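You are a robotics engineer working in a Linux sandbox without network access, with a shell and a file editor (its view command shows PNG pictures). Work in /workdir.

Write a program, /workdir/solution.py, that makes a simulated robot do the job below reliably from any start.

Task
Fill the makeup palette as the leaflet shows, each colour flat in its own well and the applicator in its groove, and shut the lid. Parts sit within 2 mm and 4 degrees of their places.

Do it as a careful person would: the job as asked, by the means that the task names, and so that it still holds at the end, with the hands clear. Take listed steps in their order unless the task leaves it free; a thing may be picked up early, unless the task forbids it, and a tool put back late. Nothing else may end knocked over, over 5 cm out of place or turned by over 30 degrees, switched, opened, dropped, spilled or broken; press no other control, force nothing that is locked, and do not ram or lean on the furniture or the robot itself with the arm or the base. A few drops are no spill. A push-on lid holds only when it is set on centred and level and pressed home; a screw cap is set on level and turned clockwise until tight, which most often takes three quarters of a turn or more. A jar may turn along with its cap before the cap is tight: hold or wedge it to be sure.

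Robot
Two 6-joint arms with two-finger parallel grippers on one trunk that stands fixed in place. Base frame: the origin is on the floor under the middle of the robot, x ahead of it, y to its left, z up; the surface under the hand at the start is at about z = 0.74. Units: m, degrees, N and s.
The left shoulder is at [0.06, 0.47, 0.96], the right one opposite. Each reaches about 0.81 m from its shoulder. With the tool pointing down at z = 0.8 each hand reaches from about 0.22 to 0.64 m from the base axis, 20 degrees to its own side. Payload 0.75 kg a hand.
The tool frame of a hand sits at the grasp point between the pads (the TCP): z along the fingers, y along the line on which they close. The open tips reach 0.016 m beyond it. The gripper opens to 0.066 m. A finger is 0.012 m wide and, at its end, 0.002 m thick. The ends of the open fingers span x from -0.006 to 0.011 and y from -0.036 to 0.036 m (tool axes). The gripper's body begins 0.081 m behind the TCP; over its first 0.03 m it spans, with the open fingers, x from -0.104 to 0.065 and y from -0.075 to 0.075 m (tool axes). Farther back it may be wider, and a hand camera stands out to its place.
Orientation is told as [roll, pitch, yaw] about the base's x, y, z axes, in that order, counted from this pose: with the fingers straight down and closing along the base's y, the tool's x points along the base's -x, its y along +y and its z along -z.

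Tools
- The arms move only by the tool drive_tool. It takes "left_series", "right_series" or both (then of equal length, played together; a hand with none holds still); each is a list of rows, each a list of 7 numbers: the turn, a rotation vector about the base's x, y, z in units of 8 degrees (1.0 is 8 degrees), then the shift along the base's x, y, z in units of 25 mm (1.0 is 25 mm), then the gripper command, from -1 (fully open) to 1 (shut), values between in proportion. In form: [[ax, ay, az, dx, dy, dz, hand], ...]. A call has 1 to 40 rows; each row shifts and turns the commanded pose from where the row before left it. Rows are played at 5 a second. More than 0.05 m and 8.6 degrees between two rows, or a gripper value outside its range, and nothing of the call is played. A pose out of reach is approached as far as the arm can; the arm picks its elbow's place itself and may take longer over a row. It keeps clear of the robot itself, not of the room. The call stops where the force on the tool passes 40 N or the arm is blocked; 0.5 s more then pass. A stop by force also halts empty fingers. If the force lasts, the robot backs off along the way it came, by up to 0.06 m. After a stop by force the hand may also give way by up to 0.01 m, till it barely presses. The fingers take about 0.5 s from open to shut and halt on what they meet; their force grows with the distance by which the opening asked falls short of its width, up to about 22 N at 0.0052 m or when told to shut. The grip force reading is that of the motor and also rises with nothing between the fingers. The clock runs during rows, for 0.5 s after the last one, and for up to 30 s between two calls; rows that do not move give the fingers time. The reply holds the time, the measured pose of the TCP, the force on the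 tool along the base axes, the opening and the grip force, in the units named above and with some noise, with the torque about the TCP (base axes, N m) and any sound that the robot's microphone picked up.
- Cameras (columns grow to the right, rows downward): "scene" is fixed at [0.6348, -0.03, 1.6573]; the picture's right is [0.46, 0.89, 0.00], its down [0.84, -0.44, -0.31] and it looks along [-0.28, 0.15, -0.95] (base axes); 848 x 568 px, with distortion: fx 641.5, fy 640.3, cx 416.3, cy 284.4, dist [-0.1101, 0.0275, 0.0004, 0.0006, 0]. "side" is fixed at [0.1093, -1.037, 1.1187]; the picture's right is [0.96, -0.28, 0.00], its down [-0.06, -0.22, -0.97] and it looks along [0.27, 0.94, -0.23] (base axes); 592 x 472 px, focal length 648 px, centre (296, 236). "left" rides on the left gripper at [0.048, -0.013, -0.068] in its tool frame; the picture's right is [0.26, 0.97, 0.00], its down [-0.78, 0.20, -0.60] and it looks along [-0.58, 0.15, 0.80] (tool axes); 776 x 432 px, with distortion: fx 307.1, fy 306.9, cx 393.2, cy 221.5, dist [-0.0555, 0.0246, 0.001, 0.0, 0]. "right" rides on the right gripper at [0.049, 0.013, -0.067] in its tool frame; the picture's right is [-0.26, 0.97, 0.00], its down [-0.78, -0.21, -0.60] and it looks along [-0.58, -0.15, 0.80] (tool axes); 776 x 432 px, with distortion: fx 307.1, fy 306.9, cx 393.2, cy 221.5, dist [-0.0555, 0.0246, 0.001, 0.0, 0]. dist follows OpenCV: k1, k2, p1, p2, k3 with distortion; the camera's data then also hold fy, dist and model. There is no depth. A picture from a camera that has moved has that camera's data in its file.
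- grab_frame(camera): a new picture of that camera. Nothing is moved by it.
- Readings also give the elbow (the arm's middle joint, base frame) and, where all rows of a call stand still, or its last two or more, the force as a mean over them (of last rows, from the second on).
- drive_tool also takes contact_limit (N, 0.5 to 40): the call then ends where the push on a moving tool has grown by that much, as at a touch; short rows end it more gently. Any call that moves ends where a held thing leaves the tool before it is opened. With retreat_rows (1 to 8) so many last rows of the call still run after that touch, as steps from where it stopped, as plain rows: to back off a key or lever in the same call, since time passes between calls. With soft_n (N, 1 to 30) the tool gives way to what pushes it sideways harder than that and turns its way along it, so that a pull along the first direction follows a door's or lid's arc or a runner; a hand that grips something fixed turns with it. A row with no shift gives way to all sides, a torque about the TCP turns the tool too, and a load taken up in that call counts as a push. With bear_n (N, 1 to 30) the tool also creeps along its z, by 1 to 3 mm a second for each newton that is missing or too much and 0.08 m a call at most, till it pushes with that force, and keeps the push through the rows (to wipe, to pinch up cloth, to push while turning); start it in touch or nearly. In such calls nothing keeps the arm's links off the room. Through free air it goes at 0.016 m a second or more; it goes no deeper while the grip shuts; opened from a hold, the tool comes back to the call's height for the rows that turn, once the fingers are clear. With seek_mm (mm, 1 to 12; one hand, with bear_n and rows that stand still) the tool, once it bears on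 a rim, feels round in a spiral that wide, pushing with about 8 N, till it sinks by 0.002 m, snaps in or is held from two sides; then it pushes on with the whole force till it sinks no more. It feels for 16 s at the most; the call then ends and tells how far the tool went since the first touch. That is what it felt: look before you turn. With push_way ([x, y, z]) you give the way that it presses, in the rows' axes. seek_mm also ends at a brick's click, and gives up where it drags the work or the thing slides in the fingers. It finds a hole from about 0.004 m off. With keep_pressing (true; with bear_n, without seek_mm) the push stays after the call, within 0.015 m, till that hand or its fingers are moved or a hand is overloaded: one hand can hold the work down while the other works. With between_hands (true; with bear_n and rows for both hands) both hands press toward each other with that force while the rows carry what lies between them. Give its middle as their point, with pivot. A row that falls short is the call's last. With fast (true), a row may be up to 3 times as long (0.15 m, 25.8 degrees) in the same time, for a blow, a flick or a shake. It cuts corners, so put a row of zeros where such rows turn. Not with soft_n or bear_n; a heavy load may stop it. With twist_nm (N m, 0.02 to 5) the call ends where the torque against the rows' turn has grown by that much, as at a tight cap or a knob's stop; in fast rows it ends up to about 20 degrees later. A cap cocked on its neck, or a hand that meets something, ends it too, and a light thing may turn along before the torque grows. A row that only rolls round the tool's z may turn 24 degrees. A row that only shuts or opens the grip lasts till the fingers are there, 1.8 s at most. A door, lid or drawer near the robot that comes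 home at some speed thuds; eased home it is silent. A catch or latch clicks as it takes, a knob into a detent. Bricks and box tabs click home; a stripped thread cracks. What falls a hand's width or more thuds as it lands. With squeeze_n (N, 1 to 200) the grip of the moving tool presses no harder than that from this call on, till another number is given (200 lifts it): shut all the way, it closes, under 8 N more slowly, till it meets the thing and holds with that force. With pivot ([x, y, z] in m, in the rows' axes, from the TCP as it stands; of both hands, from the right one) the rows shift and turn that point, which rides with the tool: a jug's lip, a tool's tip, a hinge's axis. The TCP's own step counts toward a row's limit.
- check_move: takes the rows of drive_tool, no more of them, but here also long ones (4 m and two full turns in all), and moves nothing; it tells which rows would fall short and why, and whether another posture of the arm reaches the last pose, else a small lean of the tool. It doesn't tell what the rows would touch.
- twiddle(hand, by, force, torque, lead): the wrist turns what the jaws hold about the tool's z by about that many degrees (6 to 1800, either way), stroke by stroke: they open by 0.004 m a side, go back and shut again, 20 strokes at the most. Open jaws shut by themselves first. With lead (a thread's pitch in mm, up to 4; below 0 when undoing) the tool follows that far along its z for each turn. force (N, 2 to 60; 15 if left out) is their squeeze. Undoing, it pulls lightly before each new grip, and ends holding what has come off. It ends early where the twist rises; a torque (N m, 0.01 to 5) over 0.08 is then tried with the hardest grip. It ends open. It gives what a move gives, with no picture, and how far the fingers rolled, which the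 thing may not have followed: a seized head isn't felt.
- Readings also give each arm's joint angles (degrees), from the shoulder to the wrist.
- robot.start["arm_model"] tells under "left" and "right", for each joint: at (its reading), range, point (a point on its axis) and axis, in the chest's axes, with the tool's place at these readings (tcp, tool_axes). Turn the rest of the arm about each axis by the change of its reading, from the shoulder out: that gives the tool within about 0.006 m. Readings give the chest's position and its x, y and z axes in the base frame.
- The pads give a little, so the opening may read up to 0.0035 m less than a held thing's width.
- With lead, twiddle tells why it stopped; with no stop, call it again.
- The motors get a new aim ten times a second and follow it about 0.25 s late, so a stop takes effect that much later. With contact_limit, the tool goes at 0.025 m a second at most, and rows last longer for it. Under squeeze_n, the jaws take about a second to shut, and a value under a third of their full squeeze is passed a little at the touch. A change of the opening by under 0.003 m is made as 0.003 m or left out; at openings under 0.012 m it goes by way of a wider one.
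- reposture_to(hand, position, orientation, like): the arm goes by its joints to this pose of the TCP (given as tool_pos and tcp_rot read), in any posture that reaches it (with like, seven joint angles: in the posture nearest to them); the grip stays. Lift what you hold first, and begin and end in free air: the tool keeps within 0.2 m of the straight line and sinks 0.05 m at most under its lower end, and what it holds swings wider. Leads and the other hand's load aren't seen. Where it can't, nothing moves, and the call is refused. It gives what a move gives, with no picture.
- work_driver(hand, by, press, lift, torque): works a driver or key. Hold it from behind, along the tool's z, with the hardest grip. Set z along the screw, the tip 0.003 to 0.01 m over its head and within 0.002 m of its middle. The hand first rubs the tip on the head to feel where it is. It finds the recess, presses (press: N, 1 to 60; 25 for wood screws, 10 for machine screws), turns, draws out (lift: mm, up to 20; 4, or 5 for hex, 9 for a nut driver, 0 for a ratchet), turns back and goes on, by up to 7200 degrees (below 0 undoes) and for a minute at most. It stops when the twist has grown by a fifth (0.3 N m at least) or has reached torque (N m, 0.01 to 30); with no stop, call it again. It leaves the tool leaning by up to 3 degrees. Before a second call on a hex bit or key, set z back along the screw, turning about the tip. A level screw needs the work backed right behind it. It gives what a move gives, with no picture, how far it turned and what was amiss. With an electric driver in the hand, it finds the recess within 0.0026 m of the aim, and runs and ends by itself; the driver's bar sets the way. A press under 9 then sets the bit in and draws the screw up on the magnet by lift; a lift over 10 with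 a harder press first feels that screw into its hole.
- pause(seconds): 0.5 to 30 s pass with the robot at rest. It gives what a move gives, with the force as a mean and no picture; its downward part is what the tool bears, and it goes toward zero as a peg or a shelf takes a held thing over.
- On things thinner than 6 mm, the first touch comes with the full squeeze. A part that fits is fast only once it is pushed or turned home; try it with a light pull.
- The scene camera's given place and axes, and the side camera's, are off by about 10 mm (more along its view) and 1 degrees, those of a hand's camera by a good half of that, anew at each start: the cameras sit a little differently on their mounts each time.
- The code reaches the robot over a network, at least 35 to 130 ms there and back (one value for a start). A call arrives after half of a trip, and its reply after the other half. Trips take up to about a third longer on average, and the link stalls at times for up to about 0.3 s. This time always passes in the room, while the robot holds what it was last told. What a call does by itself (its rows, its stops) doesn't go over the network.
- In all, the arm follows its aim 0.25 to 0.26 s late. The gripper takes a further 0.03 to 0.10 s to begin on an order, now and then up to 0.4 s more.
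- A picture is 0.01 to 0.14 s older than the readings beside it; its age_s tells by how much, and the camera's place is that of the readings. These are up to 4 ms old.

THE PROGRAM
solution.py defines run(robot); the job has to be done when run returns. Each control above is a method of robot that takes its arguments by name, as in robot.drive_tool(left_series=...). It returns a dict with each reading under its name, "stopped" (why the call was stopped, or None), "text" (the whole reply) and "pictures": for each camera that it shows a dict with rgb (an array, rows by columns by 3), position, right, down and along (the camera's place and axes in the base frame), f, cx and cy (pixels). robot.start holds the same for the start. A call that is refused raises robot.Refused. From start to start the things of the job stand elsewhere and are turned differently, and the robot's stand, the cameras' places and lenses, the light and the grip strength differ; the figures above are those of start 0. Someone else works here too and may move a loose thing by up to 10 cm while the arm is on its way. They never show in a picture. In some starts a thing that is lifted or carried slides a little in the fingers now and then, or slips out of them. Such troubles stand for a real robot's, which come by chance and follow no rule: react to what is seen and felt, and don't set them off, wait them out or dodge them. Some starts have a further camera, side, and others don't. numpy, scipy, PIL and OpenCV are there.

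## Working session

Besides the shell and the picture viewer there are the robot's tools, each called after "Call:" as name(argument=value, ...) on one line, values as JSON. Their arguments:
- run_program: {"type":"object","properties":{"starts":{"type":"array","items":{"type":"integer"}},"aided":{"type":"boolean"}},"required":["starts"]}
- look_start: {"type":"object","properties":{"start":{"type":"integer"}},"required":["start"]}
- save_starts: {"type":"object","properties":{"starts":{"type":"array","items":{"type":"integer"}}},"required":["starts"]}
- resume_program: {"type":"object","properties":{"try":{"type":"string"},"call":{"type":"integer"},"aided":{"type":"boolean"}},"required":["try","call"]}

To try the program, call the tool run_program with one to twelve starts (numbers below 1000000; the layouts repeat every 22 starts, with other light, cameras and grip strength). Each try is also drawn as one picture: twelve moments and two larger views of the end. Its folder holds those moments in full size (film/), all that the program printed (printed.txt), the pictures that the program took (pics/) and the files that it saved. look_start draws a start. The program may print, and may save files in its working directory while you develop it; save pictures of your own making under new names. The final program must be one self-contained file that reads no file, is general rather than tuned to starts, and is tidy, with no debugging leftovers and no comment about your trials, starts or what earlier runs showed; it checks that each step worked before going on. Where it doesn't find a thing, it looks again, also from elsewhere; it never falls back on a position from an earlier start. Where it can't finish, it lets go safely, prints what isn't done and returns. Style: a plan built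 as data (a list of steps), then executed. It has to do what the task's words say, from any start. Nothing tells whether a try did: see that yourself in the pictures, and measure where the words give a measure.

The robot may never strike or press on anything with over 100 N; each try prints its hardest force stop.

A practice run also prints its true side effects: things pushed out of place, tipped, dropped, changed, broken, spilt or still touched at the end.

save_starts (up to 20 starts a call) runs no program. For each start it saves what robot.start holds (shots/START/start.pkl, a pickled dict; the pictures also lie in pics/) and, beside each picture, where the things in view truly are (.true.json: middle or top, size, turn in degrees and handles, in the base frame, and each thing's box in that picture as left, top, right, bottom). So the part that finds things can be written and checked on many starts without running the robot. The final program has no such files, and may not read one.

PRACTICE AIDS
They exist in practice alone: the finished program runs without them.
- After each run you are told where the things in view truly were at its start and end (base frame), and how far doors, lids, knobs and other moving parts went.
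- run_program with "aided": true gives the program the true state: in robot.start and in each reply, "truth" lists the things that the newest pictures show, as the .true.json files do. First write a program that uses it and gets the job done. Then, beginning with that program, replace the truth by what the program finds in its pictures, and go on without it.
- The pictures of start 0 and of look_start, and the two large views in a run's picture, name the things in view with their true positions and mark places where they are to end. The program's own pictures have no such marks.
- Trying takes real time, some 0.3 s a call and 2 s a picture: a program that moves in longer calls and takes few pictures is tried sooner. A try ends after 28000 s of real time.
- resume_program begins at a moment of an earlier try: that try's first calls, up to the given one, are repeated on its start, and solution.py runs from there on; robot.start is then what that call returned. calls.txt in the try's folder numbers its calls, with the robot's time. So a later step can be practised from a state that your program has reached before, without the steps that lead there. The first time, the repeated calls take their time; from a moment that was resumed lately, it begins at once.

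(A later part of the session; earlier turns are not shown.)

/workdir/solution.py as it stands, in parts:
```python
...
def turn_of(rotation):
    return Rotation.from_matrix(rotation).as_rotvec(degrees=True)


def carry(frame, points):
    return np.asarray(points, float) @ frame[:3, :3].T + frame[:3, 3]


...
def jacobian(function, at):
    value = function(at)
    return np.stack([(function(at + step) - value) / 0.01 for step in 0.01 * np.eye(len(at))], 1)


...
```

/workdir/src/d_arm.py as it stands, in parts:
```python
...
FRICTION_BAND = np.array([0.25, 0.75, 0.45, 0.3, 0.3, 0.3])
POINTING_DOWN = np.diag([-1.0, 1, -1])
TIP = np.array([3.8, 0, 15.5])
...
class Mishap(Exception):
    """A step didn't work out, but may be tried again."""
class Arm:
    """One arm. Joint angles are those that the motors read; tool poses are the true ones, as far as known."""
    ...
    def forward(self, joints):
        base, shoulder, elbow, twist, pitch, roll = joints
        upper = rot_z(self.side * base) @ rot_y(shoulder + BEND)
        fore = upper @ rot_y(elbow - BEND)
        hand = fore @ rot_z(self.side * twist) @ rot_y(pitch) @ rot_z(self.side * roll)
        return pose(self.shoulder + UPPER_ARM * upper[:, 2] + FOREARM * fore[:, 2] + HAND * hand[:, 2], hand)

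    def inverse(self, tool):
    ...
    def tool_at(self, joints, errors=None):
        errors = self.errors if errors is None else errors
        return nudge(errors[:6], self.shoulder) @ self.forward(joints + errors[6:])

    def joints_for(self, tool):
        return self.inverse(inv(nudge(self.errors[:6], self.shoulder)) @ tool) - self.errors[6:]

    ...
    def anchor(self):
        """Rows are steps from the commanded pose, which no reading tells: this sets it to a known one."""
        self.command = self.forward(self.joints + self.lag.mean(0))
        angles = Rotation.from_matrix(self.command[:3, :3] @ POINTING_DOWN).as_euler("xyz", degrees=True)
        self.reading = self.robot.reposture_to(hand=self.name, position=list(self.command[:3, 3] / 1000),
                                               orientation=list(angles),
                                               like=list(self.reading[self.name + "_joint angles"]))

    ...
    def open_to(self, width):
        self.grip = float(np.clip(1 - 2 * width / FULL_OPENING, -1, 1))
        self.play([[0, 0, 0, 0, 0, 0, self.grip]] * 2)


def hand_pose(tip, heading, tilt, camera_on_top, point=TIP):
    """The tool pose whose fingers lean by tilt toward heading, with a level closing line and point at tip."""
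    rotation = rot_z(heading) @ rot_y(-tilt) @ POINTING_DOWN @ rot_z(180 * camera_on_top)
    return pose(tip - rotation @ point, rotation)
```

```bash
cd /workdir; cat src/c_vision.py
```

```text
# ---------------------------------------------------------------- pictures

Edges = namedtuple("Edges", "points tangents colours")    # the colour rises toward the left of the tangent
Fit = namedtuple("Fit", "pose support count information")

DARKER, BLUER = -unit(np.ones(3)), unit(np.array([0.1, -0.3, 0.95]))


def edges(points, tangents, colour):
    return Edges(points, np.broadcast_to(tangents, points.shape), np.broadcast_to(colour, points.shape))


def joined(pieces):
    return Edges(*map(np.vstack, zip(*pieces)))


def sample(image, pixels):
    flat = pixels.reshape(-1, pixels.shape[-2], 2).astype(np.float32)
    pieces = [cv2.remap(image, flat[i:i + 30000], None, cv2.INTER_LINEAR) for i in range(0, len(flat), 30000)]
    return np.concatenate(pieces).reshape(pixels.shape[:-1] + image.shape[2:])


def tint(rgb):
    """Brightness, redness and blueness on a log scale."""
    logs = np.log(np.maximum(rgb, 0) + 8)
    return np.stack([logs.mean(-1), logs[..., 0] - logs[..., 1], logs[..., 2] - logs[..., 1]], -1)


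def stated_pose(picture):
    u, _, v = np.linalg.svd(np.array([picture["right"], picture["down"], picture["along"]], float).T)
    return pose(1000 * np.asarray(picture["position"]), u @ v)


class View:
    """A picture with its camera's pose and a mask of the pixels that nothing known hides."""

    def __init__(self, picture, camera_pose, gain=np.ones(3)):
        self.pose, self.gain = camera_pose, gain
        self.rgb = cv2.GaussianBlur(np.asarray(picture["rgb"], np.float32), (0, 0), 0.7) * np.float32(gain)
        self.focal = np.array([picture["f"], picture.get("fy", picture["f"])], float)
        self.centre = np.array([picture["cx"], picture["cy"]], float)
        self.distortion = np.array(picture.get("dist", np.zeros(5)), float)
        self.free = np.pad(np.ones(np.subtract(self.rgb.shape[:2], 6), np.float32), 3)

    def project(self, frame, points):
        seen = carry(inv(self.pose) @ frame, points)
        x, y = np.moveaxis(seen[..., :2] / np.maximum(seen[..., 2:], 1), -1, 0)
        k1, k2, p1, p2, k3 = self.distortion
        r = np.minimum(x * x + y * y, 2.5)
        scale = 1 + r * (k1 + r * (k2 + r * k3))
        shear = np.where(r < 2.5, 2 * (p1 * y + p2 * x), 0)
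        return np.stack([x * (scale + shear) + p2 * r, y * (scale + shear) + p1 * r], -1) * self.focal + self.centre

    def eye(self, frame):
        return carry(inv(frame), self.pose[:3, 3])

    def hiding(self, frame, hulls, margin=4):
        """The same view with the outlines of these convex bodies masked."""
        view = copy.copy(self)
        view.free = self.free.copy()
        for hull in hulls:
            corners = cv2.convexHull(np.clip(self.project(frame, hull), -9000, 9000).round().astype(np.int32))
            cv2.fillConvexPoly(view.free, corners, 0)
            cv2.polylines(view.free, [corners], True, 0, 2 * margin)
        return view

    def colour_at(self, frame, points):
        pixels = self.project(frame, points)[None]
        shown = sample(self.free, pixels)[0] > 0.99
        return np.median(sample(self.rgb, pixels)[0][shown], 0) if shown.sum() >= 4 else None

    def from_above(self, centre, half, cell):
        """The picture laid onto the level plane through centre: colours, mask and each cell's place."""
        steps = np.arange(-half, half + cell / 2, cell)
        places = (grid(steps, steps, [0]) + centre).reshape(len(steps), len(steps), 3)
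        pixels = self.project(np.eye(4), places)
        return sample(self.rgb, pixels), sample(self.free, pixels), places

    def across(self, frame, model):
        """Where the edges fall in the picture, and their normals there."""
        pixels = self.project(frame, model.points)
        along = unit(self.project(frame, model.points + 0.1 * model.tangents) - pixels)
        return pixels, np.c_[along[:, 1], -along[:, 0]]

    def find_edges(self, frame, model, reach):
        """Looks across each edge for its step of colour: pixels, normals, strengths, and which are in sight."""
        pixels, normals = self.across(frame, model)
        offsets = np.arange(-reach - 1, reach + 1.1, 0.5)
        lines = pixels[:, None] + offsets[:, None] * normals[:, None]
        colours, free = sample(self.rgb, lines), sample(self.free, lines)
        levels = (colours * model.colours[:, None]).sum(2)
        steps = (levels[:, 2:] - levels[:, :-2]) / (norm(colours, axis=2).max(1)[:, None] + 20)
        steps, offsets = steps * (free[:, 1:-1] > 0.99), offsets[1:-1]
        best = (steps * np.exp(-0.5 * (offsets / reach) ** 2))[:, 1:-1].argmax(1) + 1
        before, peak, after = (steps[np.arange(len(best)), best + i] for i in (-1, 0, 1))
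        in_sight = free[:, abs(np.arange(free.shape[1]) - free.shape[1] // 2) <= 4].min(1) > 0.99
        clear = in_sight & (peak >= np.maximum(before, after)) & (peak > 0.012)
        offset = offsets[best] + clear * 0.25 * (after - before) / np.maximum(2 * peak - before - after, 1e-9)
        return pixels + offset[:, None] * normals, normals, clear * np.clip(peak / 0.04, 0, 1), in_sight


def fit_edges(views, start, model, spread, reaches=(6, 3, 3), pivot=(0, 0, 0)):
    """Moves a frame till model(eye) lies on the views' edges; spread tells how far it may be from start."""
    step, stiffness = np.zeros(6), np.diag(1 / np.square(spread))
    for reach in reaches:
        frame = start @ nudge(step, pivot)
        models = [model(view.eye(frame)) for view in views]
        found = [view.find_edges(frame, seen, reach) for view, seen in zip(views, models)]
        hits, normals, strength, in_sight = map(np.concatenate, zip(*found))

        def misses(trial):
            moved = start @ nudge(trial, pivot)
            pixels = np.vstack([view.project(moved, seen.points) for view, seen in zip(views, models)])
            return np.where(in_sight, ((pixels - hits) * normals).sum(1), 0)

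        slopes = jacobian(misses, step)
        for _ in range(5):
            miss = misses(step)
            weighted = slopes.T * (2 * strength / (1 + (5 * miss / reach) ** 2))
            step = step - np.linalg.solve(weighted @ slopes + stiffness, weighted @ miss + stiffness @ step)
    matched = (strength > 0) & (abs(misses(step)) < 1.2)
    return Fit(start @ nudge(step, pivot), matched.sum() / max(in_sight.sum(), 1), int(matched.sum()), weighted @ slopes)


def likely_poses(view, frames, model, shifts, blur, count):
    """Tries every frame at every shift and returns the few, well apart, at which the edges agree best."""
    logs = cv2.GaussianBlur(np.log(view.rgb + 10), (0, 0), blur)
    slopes = [cv2.Sobel(logs, -1, *axis) * view.free[..., None] * (blur / 8) for axis in ((1, 0), (0, 1))]
    scores = []
    for frame in frames:
        seen = model(view.eye(frame))
        seen = Edges(*(field[::1 + len(field) // 200] for field in seen))
        normals, pixels = view.across(frame, seen)[1], view.project(frame, seen.points + shifts[:, None])
        rise = sum((sample(slope, pixels) * seen.colours).sum(2) * normals[:, i] for i, slope in enumerate(slopes))
        scores.append(np.tanh(rise / 0.08).sum(1))
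    scores, chosen = np.array(scores), []
    for _ in range(count):
        i, j = np.unravel_index(scores.argmax(), scores.shape)
        chosen.append(frames[i] @ pose(shifts[j]))
        alike = [abs(wrap(yaw_of(frame) - yaw_of(frames[i]))) < 10 for frame in frames]
        scores[np.ix_(alike, norm(shifts - shifts[j], axis=1) < 7)] = -np.inf
    return chosen


# ---------------------------------------------------------------- what the fingers, parts and palette look like

def finger_edges(width):
    """The outline of both fingertips as the hand's camera sees it, in the tool frame."""
    lines = [((13.6, 12.8, -10.5), (8.3, 1.7, 15.5), 12), ((9.1, 0, 15.5), (-1.5, 0, 15.5), 8),
             ((-1.5, 0, 15.5), (-14.3, 3.45, -20.5), 16)]
    pieces = []
    for side in (1, -1):
        for start, end, count in lines:
            points = np.linspace(start, end, count + 4)[2:-2] + (0, width / 2, 0)
            pieces.append(edges(points * (1, side, 1), unit(np.subtract(end, start)) * (side, 1, side), DARKER))
    return joined(pieces)


def finger_hulls(width):
    blade = [(9.1, 0, 15.5), (8.3, 2, 15.5), (-1.5, 0, 15.5), (-1.5, 2, 15.5),
             (21, 5, -40), (20, 25.5, -40), (-21, 5.3, -40), (-21, 25.5, -40)]
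    root = np.vstack([grid((-21, 22), (5, 30), [-38]), grid((-24, 32), (6, 32), (-46, -56))])
    return [(np.array(hull) + (0, width / 2, 0)) * (1, side, 1) for hull in (blade, root) for side in (1, -1)]


def left_of(normals):
    return np.cross((0, 0, 1), normals)


def part_edges(part, eye):
    if part.half == STICK:
        return applicator_edges(eye)
    chroma = part.colour - part.colour.mean()
    rim = INSET(part)
    points, normals = part.outline(-rim, 2.0)
    return edges(points, left_of(normals), unit(chroma if norm(chroma) > 45 else part.colour - PALETTE_COLOUR))


INSET = lambda part: 0.7 if part.half == ROUND else 0.2
AP = dict(r=3.5, hy=3.5, hz=3.5, end=50, zc=3.5)


def applicator_edges(eye):
    """The outline, seen from eye, of the square black handle and its two round white tips."""
    axis, middle = np.array([1.0, 0, 0]), np.array([0, 0, -AP['zc']])
    aside = unit(np.cross(eye - middle, axis))
    pieces = []
    for sign in (1, -1):
        corner = middle + sign * np.sign(aside) * (0, AP['hy'], AP['hz'])
        pieces.append(edges(corner + np.outer(np.linspace(-31, 31, 16), axis), -sign * axis, DARKER))
        tip = np.outer(np.r_[-46:-37:2, 38:47:2], axis)
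        pieces.append(edges(middle + tip + sign * AP['r'] * aside, -sign * axis, unit(np.array([0, 1, 1]))))
        centre = middle + sign * (AP['end'] - AP['r']) * axis
        toward = unit(eye - centre)
        angles = np.radians(np.linspace(-60, 60, 7))[:, None]
        normals = sign * (np.cos(angles) * np.cross(aside, toward) + np.sin(angles) * aside)
        pieces.append(edges(centre + AP['r'] * normals, np.cross(toward, normals), unit(np.array([0, 1, 1]))))
    return joined(pieces)


def palette_edges(parts, eye):
    """The palette's rim, its empty wells and the parts that lie in the others."""
    points, normals = outline(PALETTE_HALF, spacing=4, corner=8)
    pieces = [edges(points[normals[:, 1] < 0.5], left_of(normals[normals[:, 1] < 0.5]), BLUER)]
    for part in parts:
        if part.seated is not None:
            seen = part_edges(part, carry(inv(part.seated), eye))
            pieces.append(edges(carry(part.seated, seen.points), seen.tangents @ part.seated[:3, :3].T, seen.colours))
            continue
        points, normals = part.outline(WELL_PLAY)
        points = carry(part.well, points)
        facing = (unit(points - eye) * normals).sum(1)
        wall, brim = facing > 0.15, facing < -0.3       # the far side shows its wall, the near side its brim
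        points = points - np.outer(wall, (0, 0, 0.8)) + 0.55 * brim[:, None] * normals
        pieces.append(edges(points[wall | brim], left_of(normals[wall | brim]), DARKER))
    return joined(pieces)


# ---------------------------------------------------------------- finding things

def colour_distance(rgb, colour):
    wanted = tint(colour)
    slack = 0.09 + 0.2 * norm(wanted[1:])
    return norm((tint(rgb) - wanted) / (0.4, slack, slack), axis=-1)


def peaks(scores, places, count, apart):
    """The indices of the highest scores, of which no two lie closer than apart."""
    scores, chosen = scores.copy(), []
    for _ in range(count):
        index = np.unravel_index(scores.argmax(), scores.shape)
        chosen.append((index, scores[index]))
        scores[..., norm(places - places[index[-2:]], axis=2) < apart] = -np.inf
    return chosen


def part_guesses(view, part, centre, radius, count=3, cell=1.5):
    """Level poses within radius of centre at which a patch has the part's colour and shape."""
    rgb, free, places = view.from_above(centre, radius + part.half[0] + 6, cell)

    def likeness(colour):
        return np.float32(np.exp(-0.25 * colour_distance(rgb, colour) ** 2) * free)

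    def patch(yaw, half, at=0.0):
        steps = cell * np.arange(-(part.half[0] + 6) // cell, (part.half[0] + 6) // cell + 1.5)
        x, y, _ = abs(grid(steps, steps, [0]) @ rot_z(yaw) - (at, 0, 0)).T
        beyond = np.hypot(x, y) - half[0] if half == ROUND else np.maximum(x - half[0], y - half[1])
        inside, around = beyond < -1, (beyond > 1) & (beyond < 5)
        return np.float32(inside / inside.sum() - around / around.sum()).reshape(len(steps), -1)

    body = likeness(part.colour)
    yaws = {ROUND: [0], OBLONG: range(0, 180, 10), STICK: range(0, 180, 4)}[part.half]
    if part.half == STICK:
        tips = likeness(np.array([225.0, 222, 215]))
        scores = [np.minimum(*(cv2.filter2D(tips, -1, patch(yaw, (7.5, 4), end)) for end in (-42.5, 42.5)))
                  + cv2.filter2D(body, -1, patch(yaw, (35, 4))) for yaw in yaws]
    else:
        scores = [cv2.filter2D(body, -1, patch(yaw, part.half)) for yaw in yaws]
    scores = np.where(norm(places - centre, axis=2) <= radius, np.array(scores), 0)
    return [pose(places[index[1:]], rot_z(yaws[index[0]]))
            for index, score in peaks(scores, places, count, 12) if score > 0.12]


def has_colour(view, part, frame):
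    """Whether the face at this pose is more like the part than like any other of its shape."""
    seen = view.colour_at(frame, grid(*(np.linspace(-0.6 * half, 0.6 * half, 7) for half in part.half), [0]))
    if seen is None:
        return False
    rivals = [colour_distance(seen, np.array(colour, float)) for _, half, _, colour in LEAFLET if half == part.half]
    return colour_distance(seen, part.colour) <= min(min(rivals) + 1e-6, 3.5)


def fit_part(views, part, start, spread, reaches=(6, 3, 3)):
    return fit_edges(views, start, lambda eye: part_edges(part, eye), spread, reaches)


def find_part(view, part, centre, radius):
    """The part's pose, taken to be level, within radius of centre; None where the view doesn't show it."""
    close = norm(view.pose[:3, 3] - centre) < 400
    for guess in part_guesses(view, part, centre, radius):
        spread = (15, 15, 12, 0.3, 0.3, 8) if close else (5, 5, 0.1, 0.1, 0.1, 8)
        fit = fit_part([view], part, guess, spread, (10, 6, 3, 3) if close else (3, 2))
        whole = len(part_edges(part, view.eye(fit.pose)).points)
        if fit.support > 0.6 and fit.count > 0.4 * whole and has_colour(view, part, fit.pose):
            return fit.pose
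    return None


def palette_guesses(view, parts, centre, radius):
    """Poses of the palette, turned any way, on the most rose-coloured areas within radius of centre."""
    rgb, free, places = view.from_above(centre, radius, 4.0)
    _, red, blue = np.moveaxis(tint(rgb), -1, 0)
    usable = (free > 0.99) & (rgb.max(2) > 0.6 * np.median(rgb.max(2)[free > 0.99]))
    rose = np.float32(np.clip(red + blue - np.median((red + blue)[usable]), 0, 0.12) * usable)
    shifts = grid(np.arange(-24, 25, 4), np.arange(-24, 25, 4), [0])
    cell = norm(view.pose[:3, 3] - centre) / view.focal[0]
    for index, _ in peaks(cv2.GaussianBlur(rose, (0, 0), 11), places, 3, 90):
        frames = [pose(places[index], rot_z(yaw)) for yaw in range(0, 360, 5)]
        yield likely_poses(view, frames, lambda eye: palette_edges(parts, eye), shifts, 2.2 / cell, 4)
```

```bash
cd /workdir; cat src/d_arm.py; cat dev/lib.py dev/hook.py dev/e6.py dev/u1.py dev/u2.py
```

```text
# ---------------------------------------------------------------- the arms

UPPER_ARM, FOREARM, HAND, BEND = 305.94, 300.0, 199.7, 11.31
JOINT_LOW, JOINT_HIGH = np.array([-160, -90, 30, -160, 15, -170]), np.array([160, 67, 160, 160, 120, 170])
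FRICTION_BAND = np.array([0.25, 0.75, 0.45, 0.3, 0.3, 0.3])
POINTING_DOWN = np.diag([-1.0, 1, -1])
TIP = np.array([3.8, 0, 15.5])
FULL_OPENING = 66.0


class Mishap(Exception):
    """A step didn't work out, but may be tried again."""


class Arm:
    """One arm. Joint angles are those that the motors read; tool poses are the true ones, as far as known."""

    def __init__(self, robot, name):
        self.robot, self.name, self.reading = robot, name, robot.start
        self.side = 1 if name == "right" else -1
        self.shoulder = np.array([60.0, -470 * self.side, 960])
        self.errors = np.zeros(12)                  # the shoulder's shift and turn, then each joint's offset
        self.stated_mount = inv(self.read_pose()) @ stated_pose(robot.start["pictures"][name])
        self.mount = self.stated_mount
        self.command, self.grip = None, -1.0
        self.lag = np.array([-FRICTION_BAND, FRICTION_BAND])       # command less angle, turning back and on

    def forward(self, joints):
        base, shoulder, elbow, twist, pitch, roll = joints
        upper = rot_z(self.side * base) @ rot_y(shoulder + BEND)
        fore = upper @ rot_y(elbow - BEND)
        hand = fore @ rot_z(self.side * twist) @ rot_y(pitch) @ rot_z(self.side * roll)
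        return pose(self.shoulder + UPPER_ARM * upper[:, 2] + FOREARM * fore[:, 2] + HAND * hand[:, 2], hand)

    def inverse(self, tool):
        x, y, z = wrist = tool[:3, 3] - HAND * tool[:3, 2] - self.shoulder
        span = np.clip(norm(wrist), 50, UPPER_ARM + FOREARM - 0.01)
        base = np.degrees(np.arctan2(y, x))
        shoulder = np.degrees(np.arctan2(np.hypot(x, y), z)
                              - np.arccos((UPPER_ARM ** 2 + span ** 2 - FOREARM ** 2) / (2 * UPPER_ARM * span))) - BEND
        elbow = np.degrees(np.arccos((span ** 2 - UPPER_ARM ** 2 - FOREARM ** 2) / (2 * UPPER_ARM * FOREARM))) + BEND
        hand = (rot_z(base) @ rot_y(shoulder + elbow)).T @ tool[:3, :3]
        twist, pitch, roll = np.degrees([np.arctan2(hand[1, 2], hand[0, 2]), np.arccos(np.clip(hand[2, 2], -1, 1)),
                                         np.arctan2(hand[2, 1], -hand[2, 0])])
        return np.array([self.side * base, shoulder, elbow, self.side * twist, pitch, self.side * roll])

    def tool_at(self, joints, errors=None):
        errors = self.errors if errors is None else errors
        return nudge(errors[:6], self.shoulder) @ self.forward(joints + errors[6:])

    def joints_for(self, tool):
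        return self.inverse(inv(nudge(self.errors[:6], self.shoulder)) @ tool) - self.errors[6:]

    def read_pose(self):
        turn = Rotation.from_euler("xyz", self.reading[self.name + "_tcp_rot"], degrees=True).as_matrix()
        return pose(1000 * np.asarray(self.reading[self.name + "_tool_pos"]), turn @ POINTING_DOWN)

    @property
    def joints(self):
        return self.inverse(self.read_pose())

    @property
    def tool(self):
        return self.tool_at(self.joints)

    @property
    def width(self):
        return 1000 * self.reading[self.name + "_width"]

    def anchor(self):
        """Rows are steps from the commanded pose, which no reading tells: this sets it to a known one."""
        self.command = self.forward(self.joints + self.lag.mean(0))
        angles = Rotation.from_matrix(self.command[:3, :3] @ POINTING_DOWN).as_euler("xyz", degrees=True)
        self.reading = self.robot.reposture_to(hand=self.name, position=list(self.command[:3, 3] / 1000),
                                               orientation=list(angles),
                                               like=list(self.reading[self.name + "_joint angles"]))

    def play(self, rows, **options):
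        for first in range(0, len(rows), 40):
            self.reading = self.robot.drive_tool(**{self.name + "_series": rows[first:first + 40]}, **options)
            if self.reading["stopped"]:
                self.command = None
                raise Mishap(f"the {self.name} arm was stopped: {self.reading['stopped']}")

    def rows_to(self, joints):
        goal = self.forward(joints)
        turn, shift = turn_of(goal[:3, :3] @ self.command[:3, :3].T), goal[:3, 3] - self.command[:3, 3]
        count = int(max(norm(turn) / 8.3, norm(shift) / 48)) + 1
        self.command = goal
        return [[*(turn / 8 / count), *(shift / 25 / count), self.grip]] * count

    def follow(self, path):
        """Goes through these joint angles, leading each joint by its friction, and then lets the joints rest."""
        if self.command is None:
            self.anchor()
        start = previous = self.joints
        rows, way = [], np.zeros(6)
        for joints in path:
            way = np.where(abs(joints - previous) > 0.008, np.sign(joints - previous), way)
            lead = np.where(way == 0, self.lag.mean(0), self.lag[(way > 0).astype(int), range(6)])
            rows += self.rows_to(joints + lead)
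            previous = joints
        rows += self.rows_to(previous + lead) + self.rows_to(previous + lead) + self.rows_to(previous + lead)
        self.play(rows + self.rows_to(previous + self.lag.mean(0)))
        short = np.clip(previous - self.joints, -1, 1) * (way != 0)
        stuck = (abs(self.joints - start) < 0.02) & (short * way > 0)
        change = 0.8 * short + 0.2 * FRICTION_BAND * way * stuck
        middle = self.lag.mean(0) + 0.8 * change
        band = np.clip((self.lag[1] - self.lag[0]) / 2 + 0.2 * change * way, 0.5 * FRICTION_BAND, 2 * FRICTION_BAND)
        self.lag = np.array([middle - band, middle + band])

    def settle(self, target, tolerance=0.4, tries=8):
        """Brings the fingertips in a straight line to where the target pose has them; returns what is missing."""
        for attempt in range(tries + 1):
            start, goal = self.joints, self.joints_for(target)
            missing = carry(target, TIP) - carry(self.tool, TIP)
            askew = norm(turn_of(target[:3, :3] @ self.tool[:3, :3].T))
            if attempt == tries or (norm(missing) < tolerance and askew < 0.5 + tolerance / 2):
                return missing
            if askew < 0.4 and norm(missing) < 3:
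                slopes = jacobian(lambda upper: carry(self.tool_at(np.r_[upper, start[3:]]), TIP), start[:3])
                goal = start + np.r_[np.linalg.solve(slopes, missing), 0, 0, 0]
            self.follow(np.linspace(start, goal, int(max(norm(missing) / 5, askew / 3)) + 2)[1:])

    def open_to(self, width):
        self.grip = float(np.clip(1 - 2 * width / FULL_OPENING, -1, 1))
        self.play([[0, 0, 0, 0, 0, 0, self.grip]] * 2)


def hand_pose(tip, heading, tilt, camera_on_top, point=TIP):
    """The tool pose whose fingers lean by tilt toward heading, with a level closing line and point at tip."""
    rotation = rot_z(heading) @ rot_y(-tilt) @ POINTING_DOWN @ rot_z(180 * camera_on_top)
    return pose(tip - rotation @ point, rotation)
import sys,pickle,json,glob,time,os
sys.path.append('/workdir/dev'); from mont import mont
for f in sorted(glob.glob('/workdir/src/*.py')): exec(compile(open(f).read(),f,'exec'))
np.set_printoptions(suppress=True,precision=2,linewidth=180)
def toolpose(rep,h): return pose(np.array(rep[h+'_tool_pos'])*1000,Rotation.from_euler('xyz',rep[h+'_tcp_rot'],degrees=True).as_matrix()@np.diag([-1.,1,-1]))
def data(starts=(0,12,21)):
    for s in starts:
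        L=pickle.load(open(f'/workdir/runs/007_start{s}/log.pkl','rb'))
        for i,e in enumerate(L):
            if e.get('pictures'):
                j=i
                while 'left_tool_pos' not in L[j]: j-=1
                c=list(e['pictures'])[0]
                yield s,i,c,e['tag'],e['pictures'][c],L[j],{t['name']:t for t in e['truth']}
def tname(p): return p.name if p.half==STICK else p.name+(' eyeshadow pan' if p.half==ROUND else ' pan')
def tpose(t):
    if t['name']=='makeup palette': return pose(np.array(t['centre'][:2]+[.754])*1000,rot_z(t['yaw']))@pose((0,-2,0))
    return pose(np.array(t['centre'])*1000+[0,0,4],rot_z(t.get('yaw',0)))
def canvas(v,gamma=1): return (255*np.clip(v.rgb[:,:,::-1]/255,0,1)**gamma*(.6+.4*v.free[...,None])).astype(np.uint8).copy()
def dots(im,uv,c=(0,255,0),r=16):
    for a in uv:
        if abs(a).max()<3000: cv2.circle(im,tuple(np.round(a*16).astype(int)),r,c,-1,cv2.LINE_AA,4)


import pickle as _pickle, time as _time, traceback as _tb
class _Logged:
    def __init__(s,r):
        s._r=r; s.start=r.start; s.Refused=r.Refused; s.log=[('start',{},r.start)]; s.truth={}
        s._note(r.start)
    def _note(s,rep):
        for t in rep.get('truth',[]) or []: s.truth[t['name']]=t
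    def __getattr__(s,n):
        f=getattr(s._r,n)
        def g(**k):
            rep=f(**k); s._note(rep)
            d={a:b for a,b in rep.items() if a!='text' or rep.get('stopped') or 'heard' in b or 'sound' in b or 'short' in b}
            if d.get('pictures'): d['pictures']={c:{a:b for a,b in p.items() if a!='rgb'} for c,p in d['pictures'].items()}
            s.log.append((n,k,d)); return rep
        return g
_run=run
def run(robot):
    global ROBOT
    ROBOT=r=_Logged(robot); np.set_printoptions(suppress=True,precision=2,linewidth=200)
    try: _run(r)
    except Exception: _tb.print_exc(); print(_tb.format_exc())
    finally:
        r.log[0]=('start',{},{**robot.start,'pictures':{c:{a:b for a,b in p.items() if a!='rgb'} for c,p in robot.start['pictures'].items()}})
        _pickle.dump(r.log,open('log.pkl','wb')); print('calls',len(r.log),'cpu',round(_time.process_time(),1))
def run(robot):
    L,R=Arm(robot,'left'),Arm(robot,'right')
    def go(a,T):
        q0,q1=a.joints,a.joints_for(T); a.follow(np.linspace(q0,q1,int(abs(q1-q0).max()/5)+3)[1:])
    go(R,hand_pose((230,-470,980),0,0,False))
    a=L
    go(a,hand_pose((330,250,950),-20,10,False)); go(a,hand_pose((330,250,950),0,20,True))
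    go(a,hand_pose(np.array((480,160,830.)),-10,20,True))
    Z=[0]*6+[-1]
    def up(mm): return [0,0,0,0,0,mm/25,-1]
    def test(name,rowsf,n=10,**k):
        Q=[]
        for i in range(n+1):
            a.reading=robot.drive_tool(left_series=rowsf(i),**k); Q.append(a.joints)
        Q=np.array(Q); print(name.ljust(28),'step sd',np.diff(Q,axis=0).std(0),'mean',Q.mean(0)-a.inverse(a.command))
    test('zero',lambda i:[Z],5)
    test('0.05 updown',lambda i:[up(.05),up(-.05)])
    test('0.3 updown',lambda i:[up(.3),up(-.3)])
    test('1 updown',lambda i:[up(1),up(-1)])
    test('3 updown',lambda i:[up(3),up(-3)])
    test('6 updown',lambda i:[up(6),up(-6)])
    test('6 updown hold',lambda i:[up(6),Z,Z,Z,up(-6)])
    test('6 updown + zeros',lambda i:[up(6),up(-6),Z,Z,Z])
    test('6 updown slow',lambda i:[up(1)]*6+[up(-1)]*6)
    test('6 updown taper',lambda i:[up(6),up(-3),up(-1.5),up(-.8),up(-.4),up(-.2),up(-.1)])
    test('6 updown contact',lambda i:[up(6),up(-6)],contact_limit=30)
    test('6 updown tiny',lambda i:[up(6),up(-6)]+[up(.05),up(-.05)]*2)
    q=a.inverse(a.command)
    for j in (4,3,0,1,2):
        out=[]
        for d in list(np.arange(1,9)*.2)+list(1.6-np.arange(1,17)*.2)+[-1,-.5,0]:
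            e=np.zeros(6); e[j]=d; a.play(a.rows_to(q+e)); out.append(a.joints[j]-q[j]-d)
        print('sweep',j,np.array(out))
exec(open('/workdir/dev/lib.py').read())
parts=[Part(*r) for r in LEAFLET]
ims=[]
for f in sorted(glob.glob('shots/*/start.pkl'),key=lambda f:int(f.split('/')[1])):
    S=pickle.load(open(f,'rb')); pic=S['pictures']['scene']; tr={t['name']:t for t in json.load(open(f[:-9]+'pics/000_scene.true.json'))['things']}
    v=View(pic,stated_pose(pic)); t0=time.time(); best=None
    for k,gs in enumerate(palette_guesses(v,parts,np.array([480,0,754.]),330)):
        fits=[fit_edges([v],g,lambda e:palette_edges(parts,e),(10,10,15,1,1,5),(4,3,2)) for g in gs]
        fits.sort(key=lambda f:-f.count); best=fits[0]
        if best.support>.6: break
    W=tpose(tr['makeup palette']); E=inv(W)@best.pose
    print(f.split('/')[1],k,[round(f.support,2) for f in fits],best.count,E[:3,3].round(1),round(yaw_of(E),1),'t',round(time.time()-t0,1),end=' ')
    v.pose=W@inv(best.pose)@v.pose
    gain=np.array(PALETTE_COLOUR)/v.colour_at(W,grid(np.arange(-86,30,36),(-46,-10,26,62),[0]))
    v=View(pic,v.pose,gain); im=canvas(v); t0=time.time(); bad=[];errs=[]
    dots(im,v.project(W,palette_edges(parts,v.eye(W)).points))
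    for p in parts:
        P=find_part(v,p,np.array([480,0,764.]),400)
        if P is None: bad.append(p.name+'?'); continue
        dots(im,v.project(P,part_edges(p,v.eye(P)).points),(255,0,255))
        if tname(p) in tr:
            e=norm((P-tpose(tr[tname(p)]))[:2,3]); errs.append(e)
            if e>10: bad.append((p.name,P[:2,3].round()))
    print(bad,np.round(np.median(errs),1),round(time.time()-t0,1)); ims.append(im)
mont(ims[:12],'tmp/m.png',3,.7); mont(ims[12:24],'tmp/m2.png',3,.7)
exec(open('/workdir/dev/lib.py').read())
L=pickle.load(open(sys.argv[1]+'/log.pkl','rb'))
class Rb: start=L[0][2]
a=Arm(Rb,'left'); out=[]
for n,k,rep in L[1:]:
    if n=='reposture_to' and k['hand']=='left':
        cmd=pose(np.array(k['position'])*1000,Rotation.from_euler('xyz',k['orientation'],degrees=True).as_matrix()@POINTING_DOWN); a.reading=rep
    if n=='drive_tool' and 'left_series' in k:
        C=[]
        for r in k['left_series']:
            cmd=pose(cmd[:3,3]+25*np.array(r[3:6]),turned(8*np.array(r[:3]))@cmd[:3,:3]); C.append(a.inverse(cmd))
        q0=a.joints; t0=a.reading['time_s']; a.reading=rep; out.append((q0,np.array(C),a.joints,rep['time_s']-t0))
for q0,C,q1,dt in out[int(sys.argv[2]):int(sys.argv[3])]:
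    print(len(C),round(dt,1),'push',C[-2]-q0,'moved',q1-q0,'lag',C[-2]-q1)
pickle.dump(out,open('tmp/moves.pkl','wb'))
```

View /workdir/start0/pics/000_scene.png

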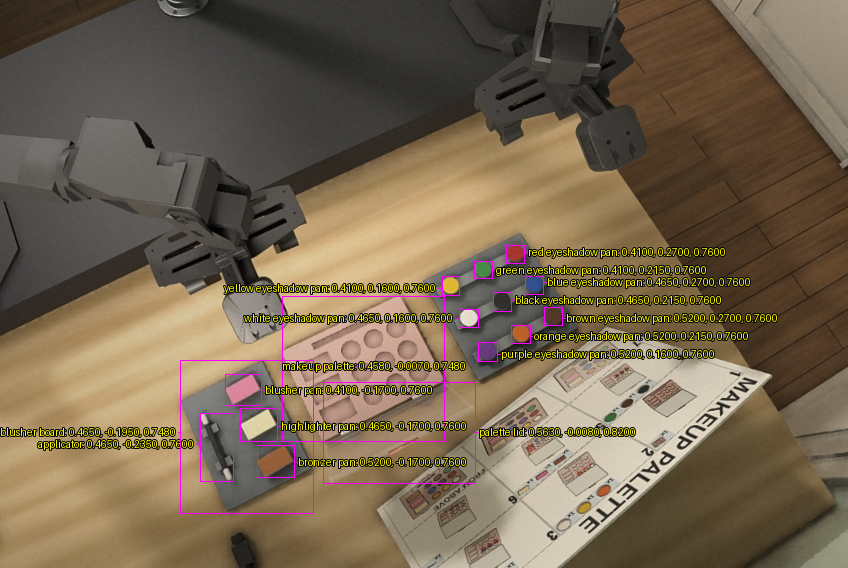

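```bash
cd /workdir; cat runs/009_start0/printed.txt | tail -40; cat dev/t9.py; cat dev/t8.py; ls runs/007_start0/pics | head -80
```

```text
zero                         step sd [0.01 0.01 0.03 0.   0.01 0.01] mean [-0.15  1.37  0.75  0.33  0.01 -0.35]
0.05 updown                  step sd [0.03 0.02 0.06 0.07 0.08 0.09] mean [-0.08  1.29  0.62  0.23  0.36 -0.23]
0.3 updown                   step sd [0.02 0.01 0.03 0.03 0.03 0.04] mean [-0.07  1.25  0.35  0.24  0.41 -0.2 ]
1 updown                     step sd [0.   0.01 0.02 0.01 0.05 0.01] mean [-0.03  1.17  0.33  0.25  0.38 -0.2 ]
3 updown                     step sd [0.02 0.02 0.06 0.08 0.12 0.08] mean [-0.02  1.17  0.23  0.25  0.57 -0.2 ]
6 updown                     step sd [0.01 0.02 0.06 0.05 0.13 0.05] mean [-0.02  1.15  0.17  0.29  0.55 -0.24]
6 updown hold                step sd [0.02 0.02 0.04 0.09 0.09 0.08] mean [-0.02  1.07  0.06  0.37  0.54 -0.4 ]
6 updown + zeros             step sd [0.02 0.01 0.05 0.09 0.13 0.1 ] mean [-0.04  1.    0.14  0.35  0.5  -0.41]
6 updown slow                step sd [0.02 0.03 0.05 0.08 0.23 0.12] mean [-0.04  0.98 -0.01  0.38  0.56 -0.46]
6 updown taper               step sd [0.02 0.02 0.04 0.11 0.11 0.1 ] mean [-0.05  0.94  0.09  0.32  0.51 -0.35]
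6 updown contact             step sd [0.02 0.02 0.05 0.08 0.15 0.11] mean [-0.03  0.96  0.11  0.38  0.58 -0.46]
6 updown tiny                step sd [0.01 0.02 0.05 0.07 0.15 0.09] mean [-0.03  0.98  0.07  0.34  0.56 -0.4 ]
sweep 4 [ 0.11 -0.11 -0.21 -0.13 -0.35 -0.38  0.37  0.32  0.51 -0.11  0.02  0.21  0.4  -0.09  0.05  0.39  0.26  0.37  0.26  0.49  0.14  0.34  0.45  0.05  0.07  0.01 -0.27]
sweep 3 [-0.03 -0.23 -0.02 -0.21 -0.41  0.09  0.06  0.05  0.24  0.19  0.39  0.54  0.12  0.24  0.07  0.27  0.22  0.03  0.23  0.36  0.56  0.77  0.18  0.37 -0.25  0.07  0.22]
sweep 0 [-0.21 -0.39 -0.51 -0.34 -0.37 -0.33 -0.22 -0.15  0.01  0.21  0.22  0.38  0.18  0.23  0.12  0.24  0.27  0.16  0.29  0.32  0.36  0.24  0.13  0.28 -0.33 -0.22 -0.31]
sweep 1 [0.78 0.55 0.4  0.23 0.04 0.26 0.19 0.12 0.43 0.61 0.82 1.04 1.23 1.45 1.6  1.82 1.79 1.93 1.99 2.   2.13 1.67 1.79 1.61 1.   0.52 0.42]
sweep 2 [ 0.39  0.22  0.03  0.18  0.16  0.14 -0.01  0.33  0.56  0.76  0.79  0.8   0.73  0.84  0.93  1.01  0.8   0.97  1.03  0.54  0.65  0.68  0.88  1.01  0.32  0.14 -0.01]
calls 269 cpu 1.0
exec(open('/workdir/dev/v0.py').read())
sys.path.append('dev'); import kin
np.set_printoptions(suppress=True,precision=2,linewidth=180)
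for s in (0,12,21):
    L=[e for e in pickle.load(open(f'/workdir/runs/007_start{s}/log.pkl','rb')) if 'left_tool_pos' in e]
    for h in ('left','right'):
        Q=[];C=[]
        for e in L:
            t=toolpose(e,h); Q.append(kin.ik(h,t[:3,3]/1000,t[:3,:3])); C.append(kin.ik(h,*e['cmd'][h]))
        Q=np.array(Q);C=np.array(C); d=np.diff(Q,axis=0); E=(C-Q)[1:]
        print(s,h)
        for nm,sg in (('+',1),('-',-1)):
            print('  ',nm,np.array([np.median(E[d[:,j]*sg>1,j]) for j in range(6)]),np.array([np.std(E[d[:,j]*sg>1,j]) for j in range(6)]))
        if s==0 and h=='left':
            for k in range(14,50): print(Q[k+1].round(0),d[k].round(1),E[k])
exec(open('/workdir/dev/v0.py').read())
sys.path.append('dev'); from mont import mont
import glob,os
BOX=[((-32,28),(-75,75),(-100,-81)),((-104,-60),(-21,21),(-125,-81)),((38,65),(-30,6),(-100,-66)),((-32,32),(-32,32),(-200,-100))]
def draw(pic,tool,h,sc=4,half=75):
    v=View(pic); T=inv(v.pose)@tool; c=v.project(carry(T,[-10,0,-80])).astype(int)
    im=np.pad((255*(pic['rgb'][:,:,::-1]/255.)**.6).astype(np.uint8),((200,200),(200,200),(0,0)))[c[1]+200-half:c[1]+200+half,c[0]+200-half:c[0]+200+half]
    im=cv2.resize(im,None,fx=520/half/2,fy=520/half/2,interpolation=cv2.INTER_CUBIC); sc=520/half/2
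    for b in BOX:
        P=grid(*b)*[1,1 if h=='left' else -1,1]; uv=((v.project(carry(T,P))-c+half+.5)*sc).astype(int)
        for i in range(8):
            for j in range(i):
                if bin(i^j).count('1')==1: cv2.line(im,tuple(uv[i]),tuple(uv[j]),(0,255,0),1)
    cv2.circle(im,tuple(((v.project(carry(T,[4,0,16]))-c+half+.5)*sc).astype(int)),3,(0,0,255),-1)
    return im
ims=[]
for s in (0,3,7):
    S=pickle.load(open(f'shots/{s}/start.pkl','rb'))
    for cam in ('scene','side'):
        if cam in S['pictures']:
            for h in ('left','right'):
                if cam=='side' and h=='left': continue
                ims.append(draw(S['pictures'][cam],toolpose(S,h),h,half=130 if cam=='scene' else 110))
mont(ims,'tmp/m.png',3)
000_left.json
000_left.png
000_right.json
000_right.png
000_scene.json
000_scene.png
000_side.json
000_side.png
005_left.json
005_left.png
007_left.json
007_left.png
009_left.json
009_left.png
012_left.json
012_left.png
014_left.json
014_left.png
016_left.json
016_left.png
018_right.json
018_right.png
021_right.json
021_right.png
023_right.json
023_right.png
025_right.json
025_right.png
027_right.json
027_right.png
030_right.json
030_right.png
031_scene.json
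031_scene.png
034_left.json
034_left.png
039_left.json
039_left.png
044_left.json
044_left.png
049_left.json
049_left.png
055_left.json
055_left.png
059_left.json
059_left.png
064_left.json
064_left.png
069_left.json
069_left.png
074_left.json
074_left.png
085_left.json
085_left.png
090_left.json
090_left.png
094_left.json
094_left.png
099_left.json
099_left.png
104_left.json
104_left.png
108_left.json
108_left.png
117_right.json
117_right.png
121_right.json
121_right.png
126_right.json
126_right.png
130_right.json
130_right.png
135_right.json
135_right.png
139_right.json
139_right.png
146_right.json
146_right.png
155_right.json
155_right.png
```

```bash
cd /workdir; python - <<'E'
import re
s=open('src/d_arm.py').read()
a=s.index("    def anchor(self):"); b=s.index("    def open_to(self")
new='''    def anchor(self):
        """Rows are steps from the commanded pose, which no reading tells: this sets it to a known one."""
        self.goal, self.way = self.joints, np.zeros(6)
        self.command = self.forward(self.goal + self.sag)
        angles = Rotation.from_matrix(self.command[:3, :3] @ POINTING_DOWN).as_euler("xyz", degrees=True)
        self.reading = self.robot.reposture_to(hand=self.name, position=list(self.command[:3, 3] / 1000),
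                                               orientation=list(angles),
                                               like=list(self.reading[self.name + "_joint angles"]))

    def play(self, rows, **options):
        for first in range(0, len(rows), 40):
            self.reading = self.robot.drive_tool(**{self.name + "_series": rows[first:first + 40]}, **options)
            if self.reading["stopped"]:
                self.command = None
                raise Mishap(f"the {self.name} arm was stopped: {self.reading['stopped']}")

    def rows_to(self, joints):
        goal = self.forward(joints)
        turn, shift = turn_of(goal[:3, :3] @ self.command[:3, :3].T), goal[:3, 3] - self.command[:3, 3]
        count = int(max(norm(turn) / 8.3, norm(shift) / 48)) + 1
        self.command = goal
        return [[*(turn / 8 / count), *(shift / 25 / count), self.grip]] * count

    def follow(self, path):
        """Goes through these joint angles, each joint's command leading by its friction."""
        if self.command is None:
            self.anchor()
        rows = []
        for joints in path:
            self.way = np.where(abs(joints - self.goal) > 0.02, np.sign(joints - self.goal), self.way)
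            self.goal = joints
            rows += self.rows_to(joints + self.sag + self.way * FRICTION_BAND)
        self.play(rows + [[0, 0, 0, 0, 0, 0, self.grip]] * TUNE['rest'])
        self.sag = np.clip(self.sag + self.goal - self.joints, -3, 3)
        self.goal = self.joints

    def creep(self, missing):
        """One small step of the fingertips, made with the three upper joints, which slip less than the wrist."""
        start = self.joints
        slopes = jacobian(lambda upper: carry(self.tool_at(np.r_[upper, start[3:]]), TIP), start[:3])
        change = np.r_[np.linalg.solve(slopes, missing), 0, 0, 0]
        worth = abs(change) * np.r_[norm(slopes, axis=0), 0, 0, 0] > TUNE['dead']
        way = np.where(worth, np.sign(change), self.way)
        push = np.where(self.stuck & (way == self.way), np.maximum(TUNE['gain'] * abs(change), TUNE['min']), TUNE['gain'] * abs(change))
        aim = self.inverse(self.command) + worth * way * push + TUNE['kick'] * (way - self.way) * FRICTION_BAND
        self.play(self.rows_to(aim) + [[0, 0, 0, 0, 0, 0, self.grip]] * TUNE['rest'])
        self.way, self.goal = way, self.joints
        self.stuck = worth & (abs(self.goal - start) < 0.03)
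        self.sag = aim - self.goal - way * FRICTION_BAND

'''
s=s[:a]+new+s[b:]
s=s.replace("        self.lag = np.array([-FRICTION_BAND, FRICTION_BAND])       # command less angle, turning back and on\n","        self.sag, self.stuck = np.array([0, -1, -0.5, 0, 0, 0]), np.zeros(6, bool)\n")
s=s.replace("class Mishap","TUNE = dict(rest=0, dead=0.3, gain=0.7, min=0.1, kick=0.8)\n\n\nclass Mishap")
open('src/d_arm.py','w').write(s)
E
cat > dev/e7.py <<'E'
def run(robot):
    L,R=Arm(robot,'left'),Arm(robot,'right')
    def go(a,T,st=5):
        q0,q1=a.joints,a.joints_for(T); a.follow(np.linspace(q0,q1,int(abs(q1-q0).max()/st)+3)[1:])
    go(R,hand_pose((230,-470,980),0,0,False))
    a=L
    go(a,hand_pose((330,250,950),-20,10,False)); go(a,hand_pose((330,250,950),0,20,True))
    rng=np.random.default_rng(0)
    variants=[dict(rest=0,dead=.3,gain=.7,min=.1,kick=.8),dict(rest=0,dead=.3,gain=1,min=.15,kick=.8),dict(rest=0,dead=.3,gain=.5,min=.08,kick=.6),dict(rest=2,dead=.3,gain=.7,min=.1,kick=.8),dict(rest=0,dead=.45,gain=.7,min=.1,kick=1)]
    for V in variants:
        TUNE.update(V); print(V)
        for k in range(6):
            p=np.array((450,60,840.))+rng.uniform(-60,60,3)*[1,1,0]
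            go(a,hand_pose(p+(0,0,40),-25,20,True)); go(a,hand_pose(p,-25,20,True),1)
            out=[]
            for goal in (p,p+np.r_[rng.normal(0,1.5,2),-10]):
                o=[]
                for i in range(12):
                    m=goal-carry(a.tool,TIP); o.append(round(float(norm(m[:2])),1))
                    if norm(m[:2])<.5 and abs(m[2])<.8: break
                    a.creep(m)
                out.append(o)
            print('  ',out)
    TUNE.update(variants[0])
    p=np.array((450,60,840.))
    go(a,hand_pose(p,-25,20,True)); q=a.joints+a.sag
    for name,d,n in (('all2',np.array([2,-3,2,2,2,2]),4),('all2 slow',np.array([2,-3,2,2,2,2]),12),('all4',np.array([4,-5,4,4,4,4]),4),('upper',np.array([2,-3,2,0,0,0]),6)):
        P=[];Q=[]
        for k in range(8):
            rows=[]
            for t in (.5,1,1,*np.linspace(1,0,n+1)): rows+=a.rows_to(q+d*t)
            a.play(rows); P.append(carry(a.tool,TIP)); Q.append(a.joints)
        print(name,np.std(P,0),np.std(Q,0),np.mean(Q,0)-q)
E
cat src/[a-z]_*.py dev/e7.py dev/hook.py > solution.py
```

```text
(no output)
```

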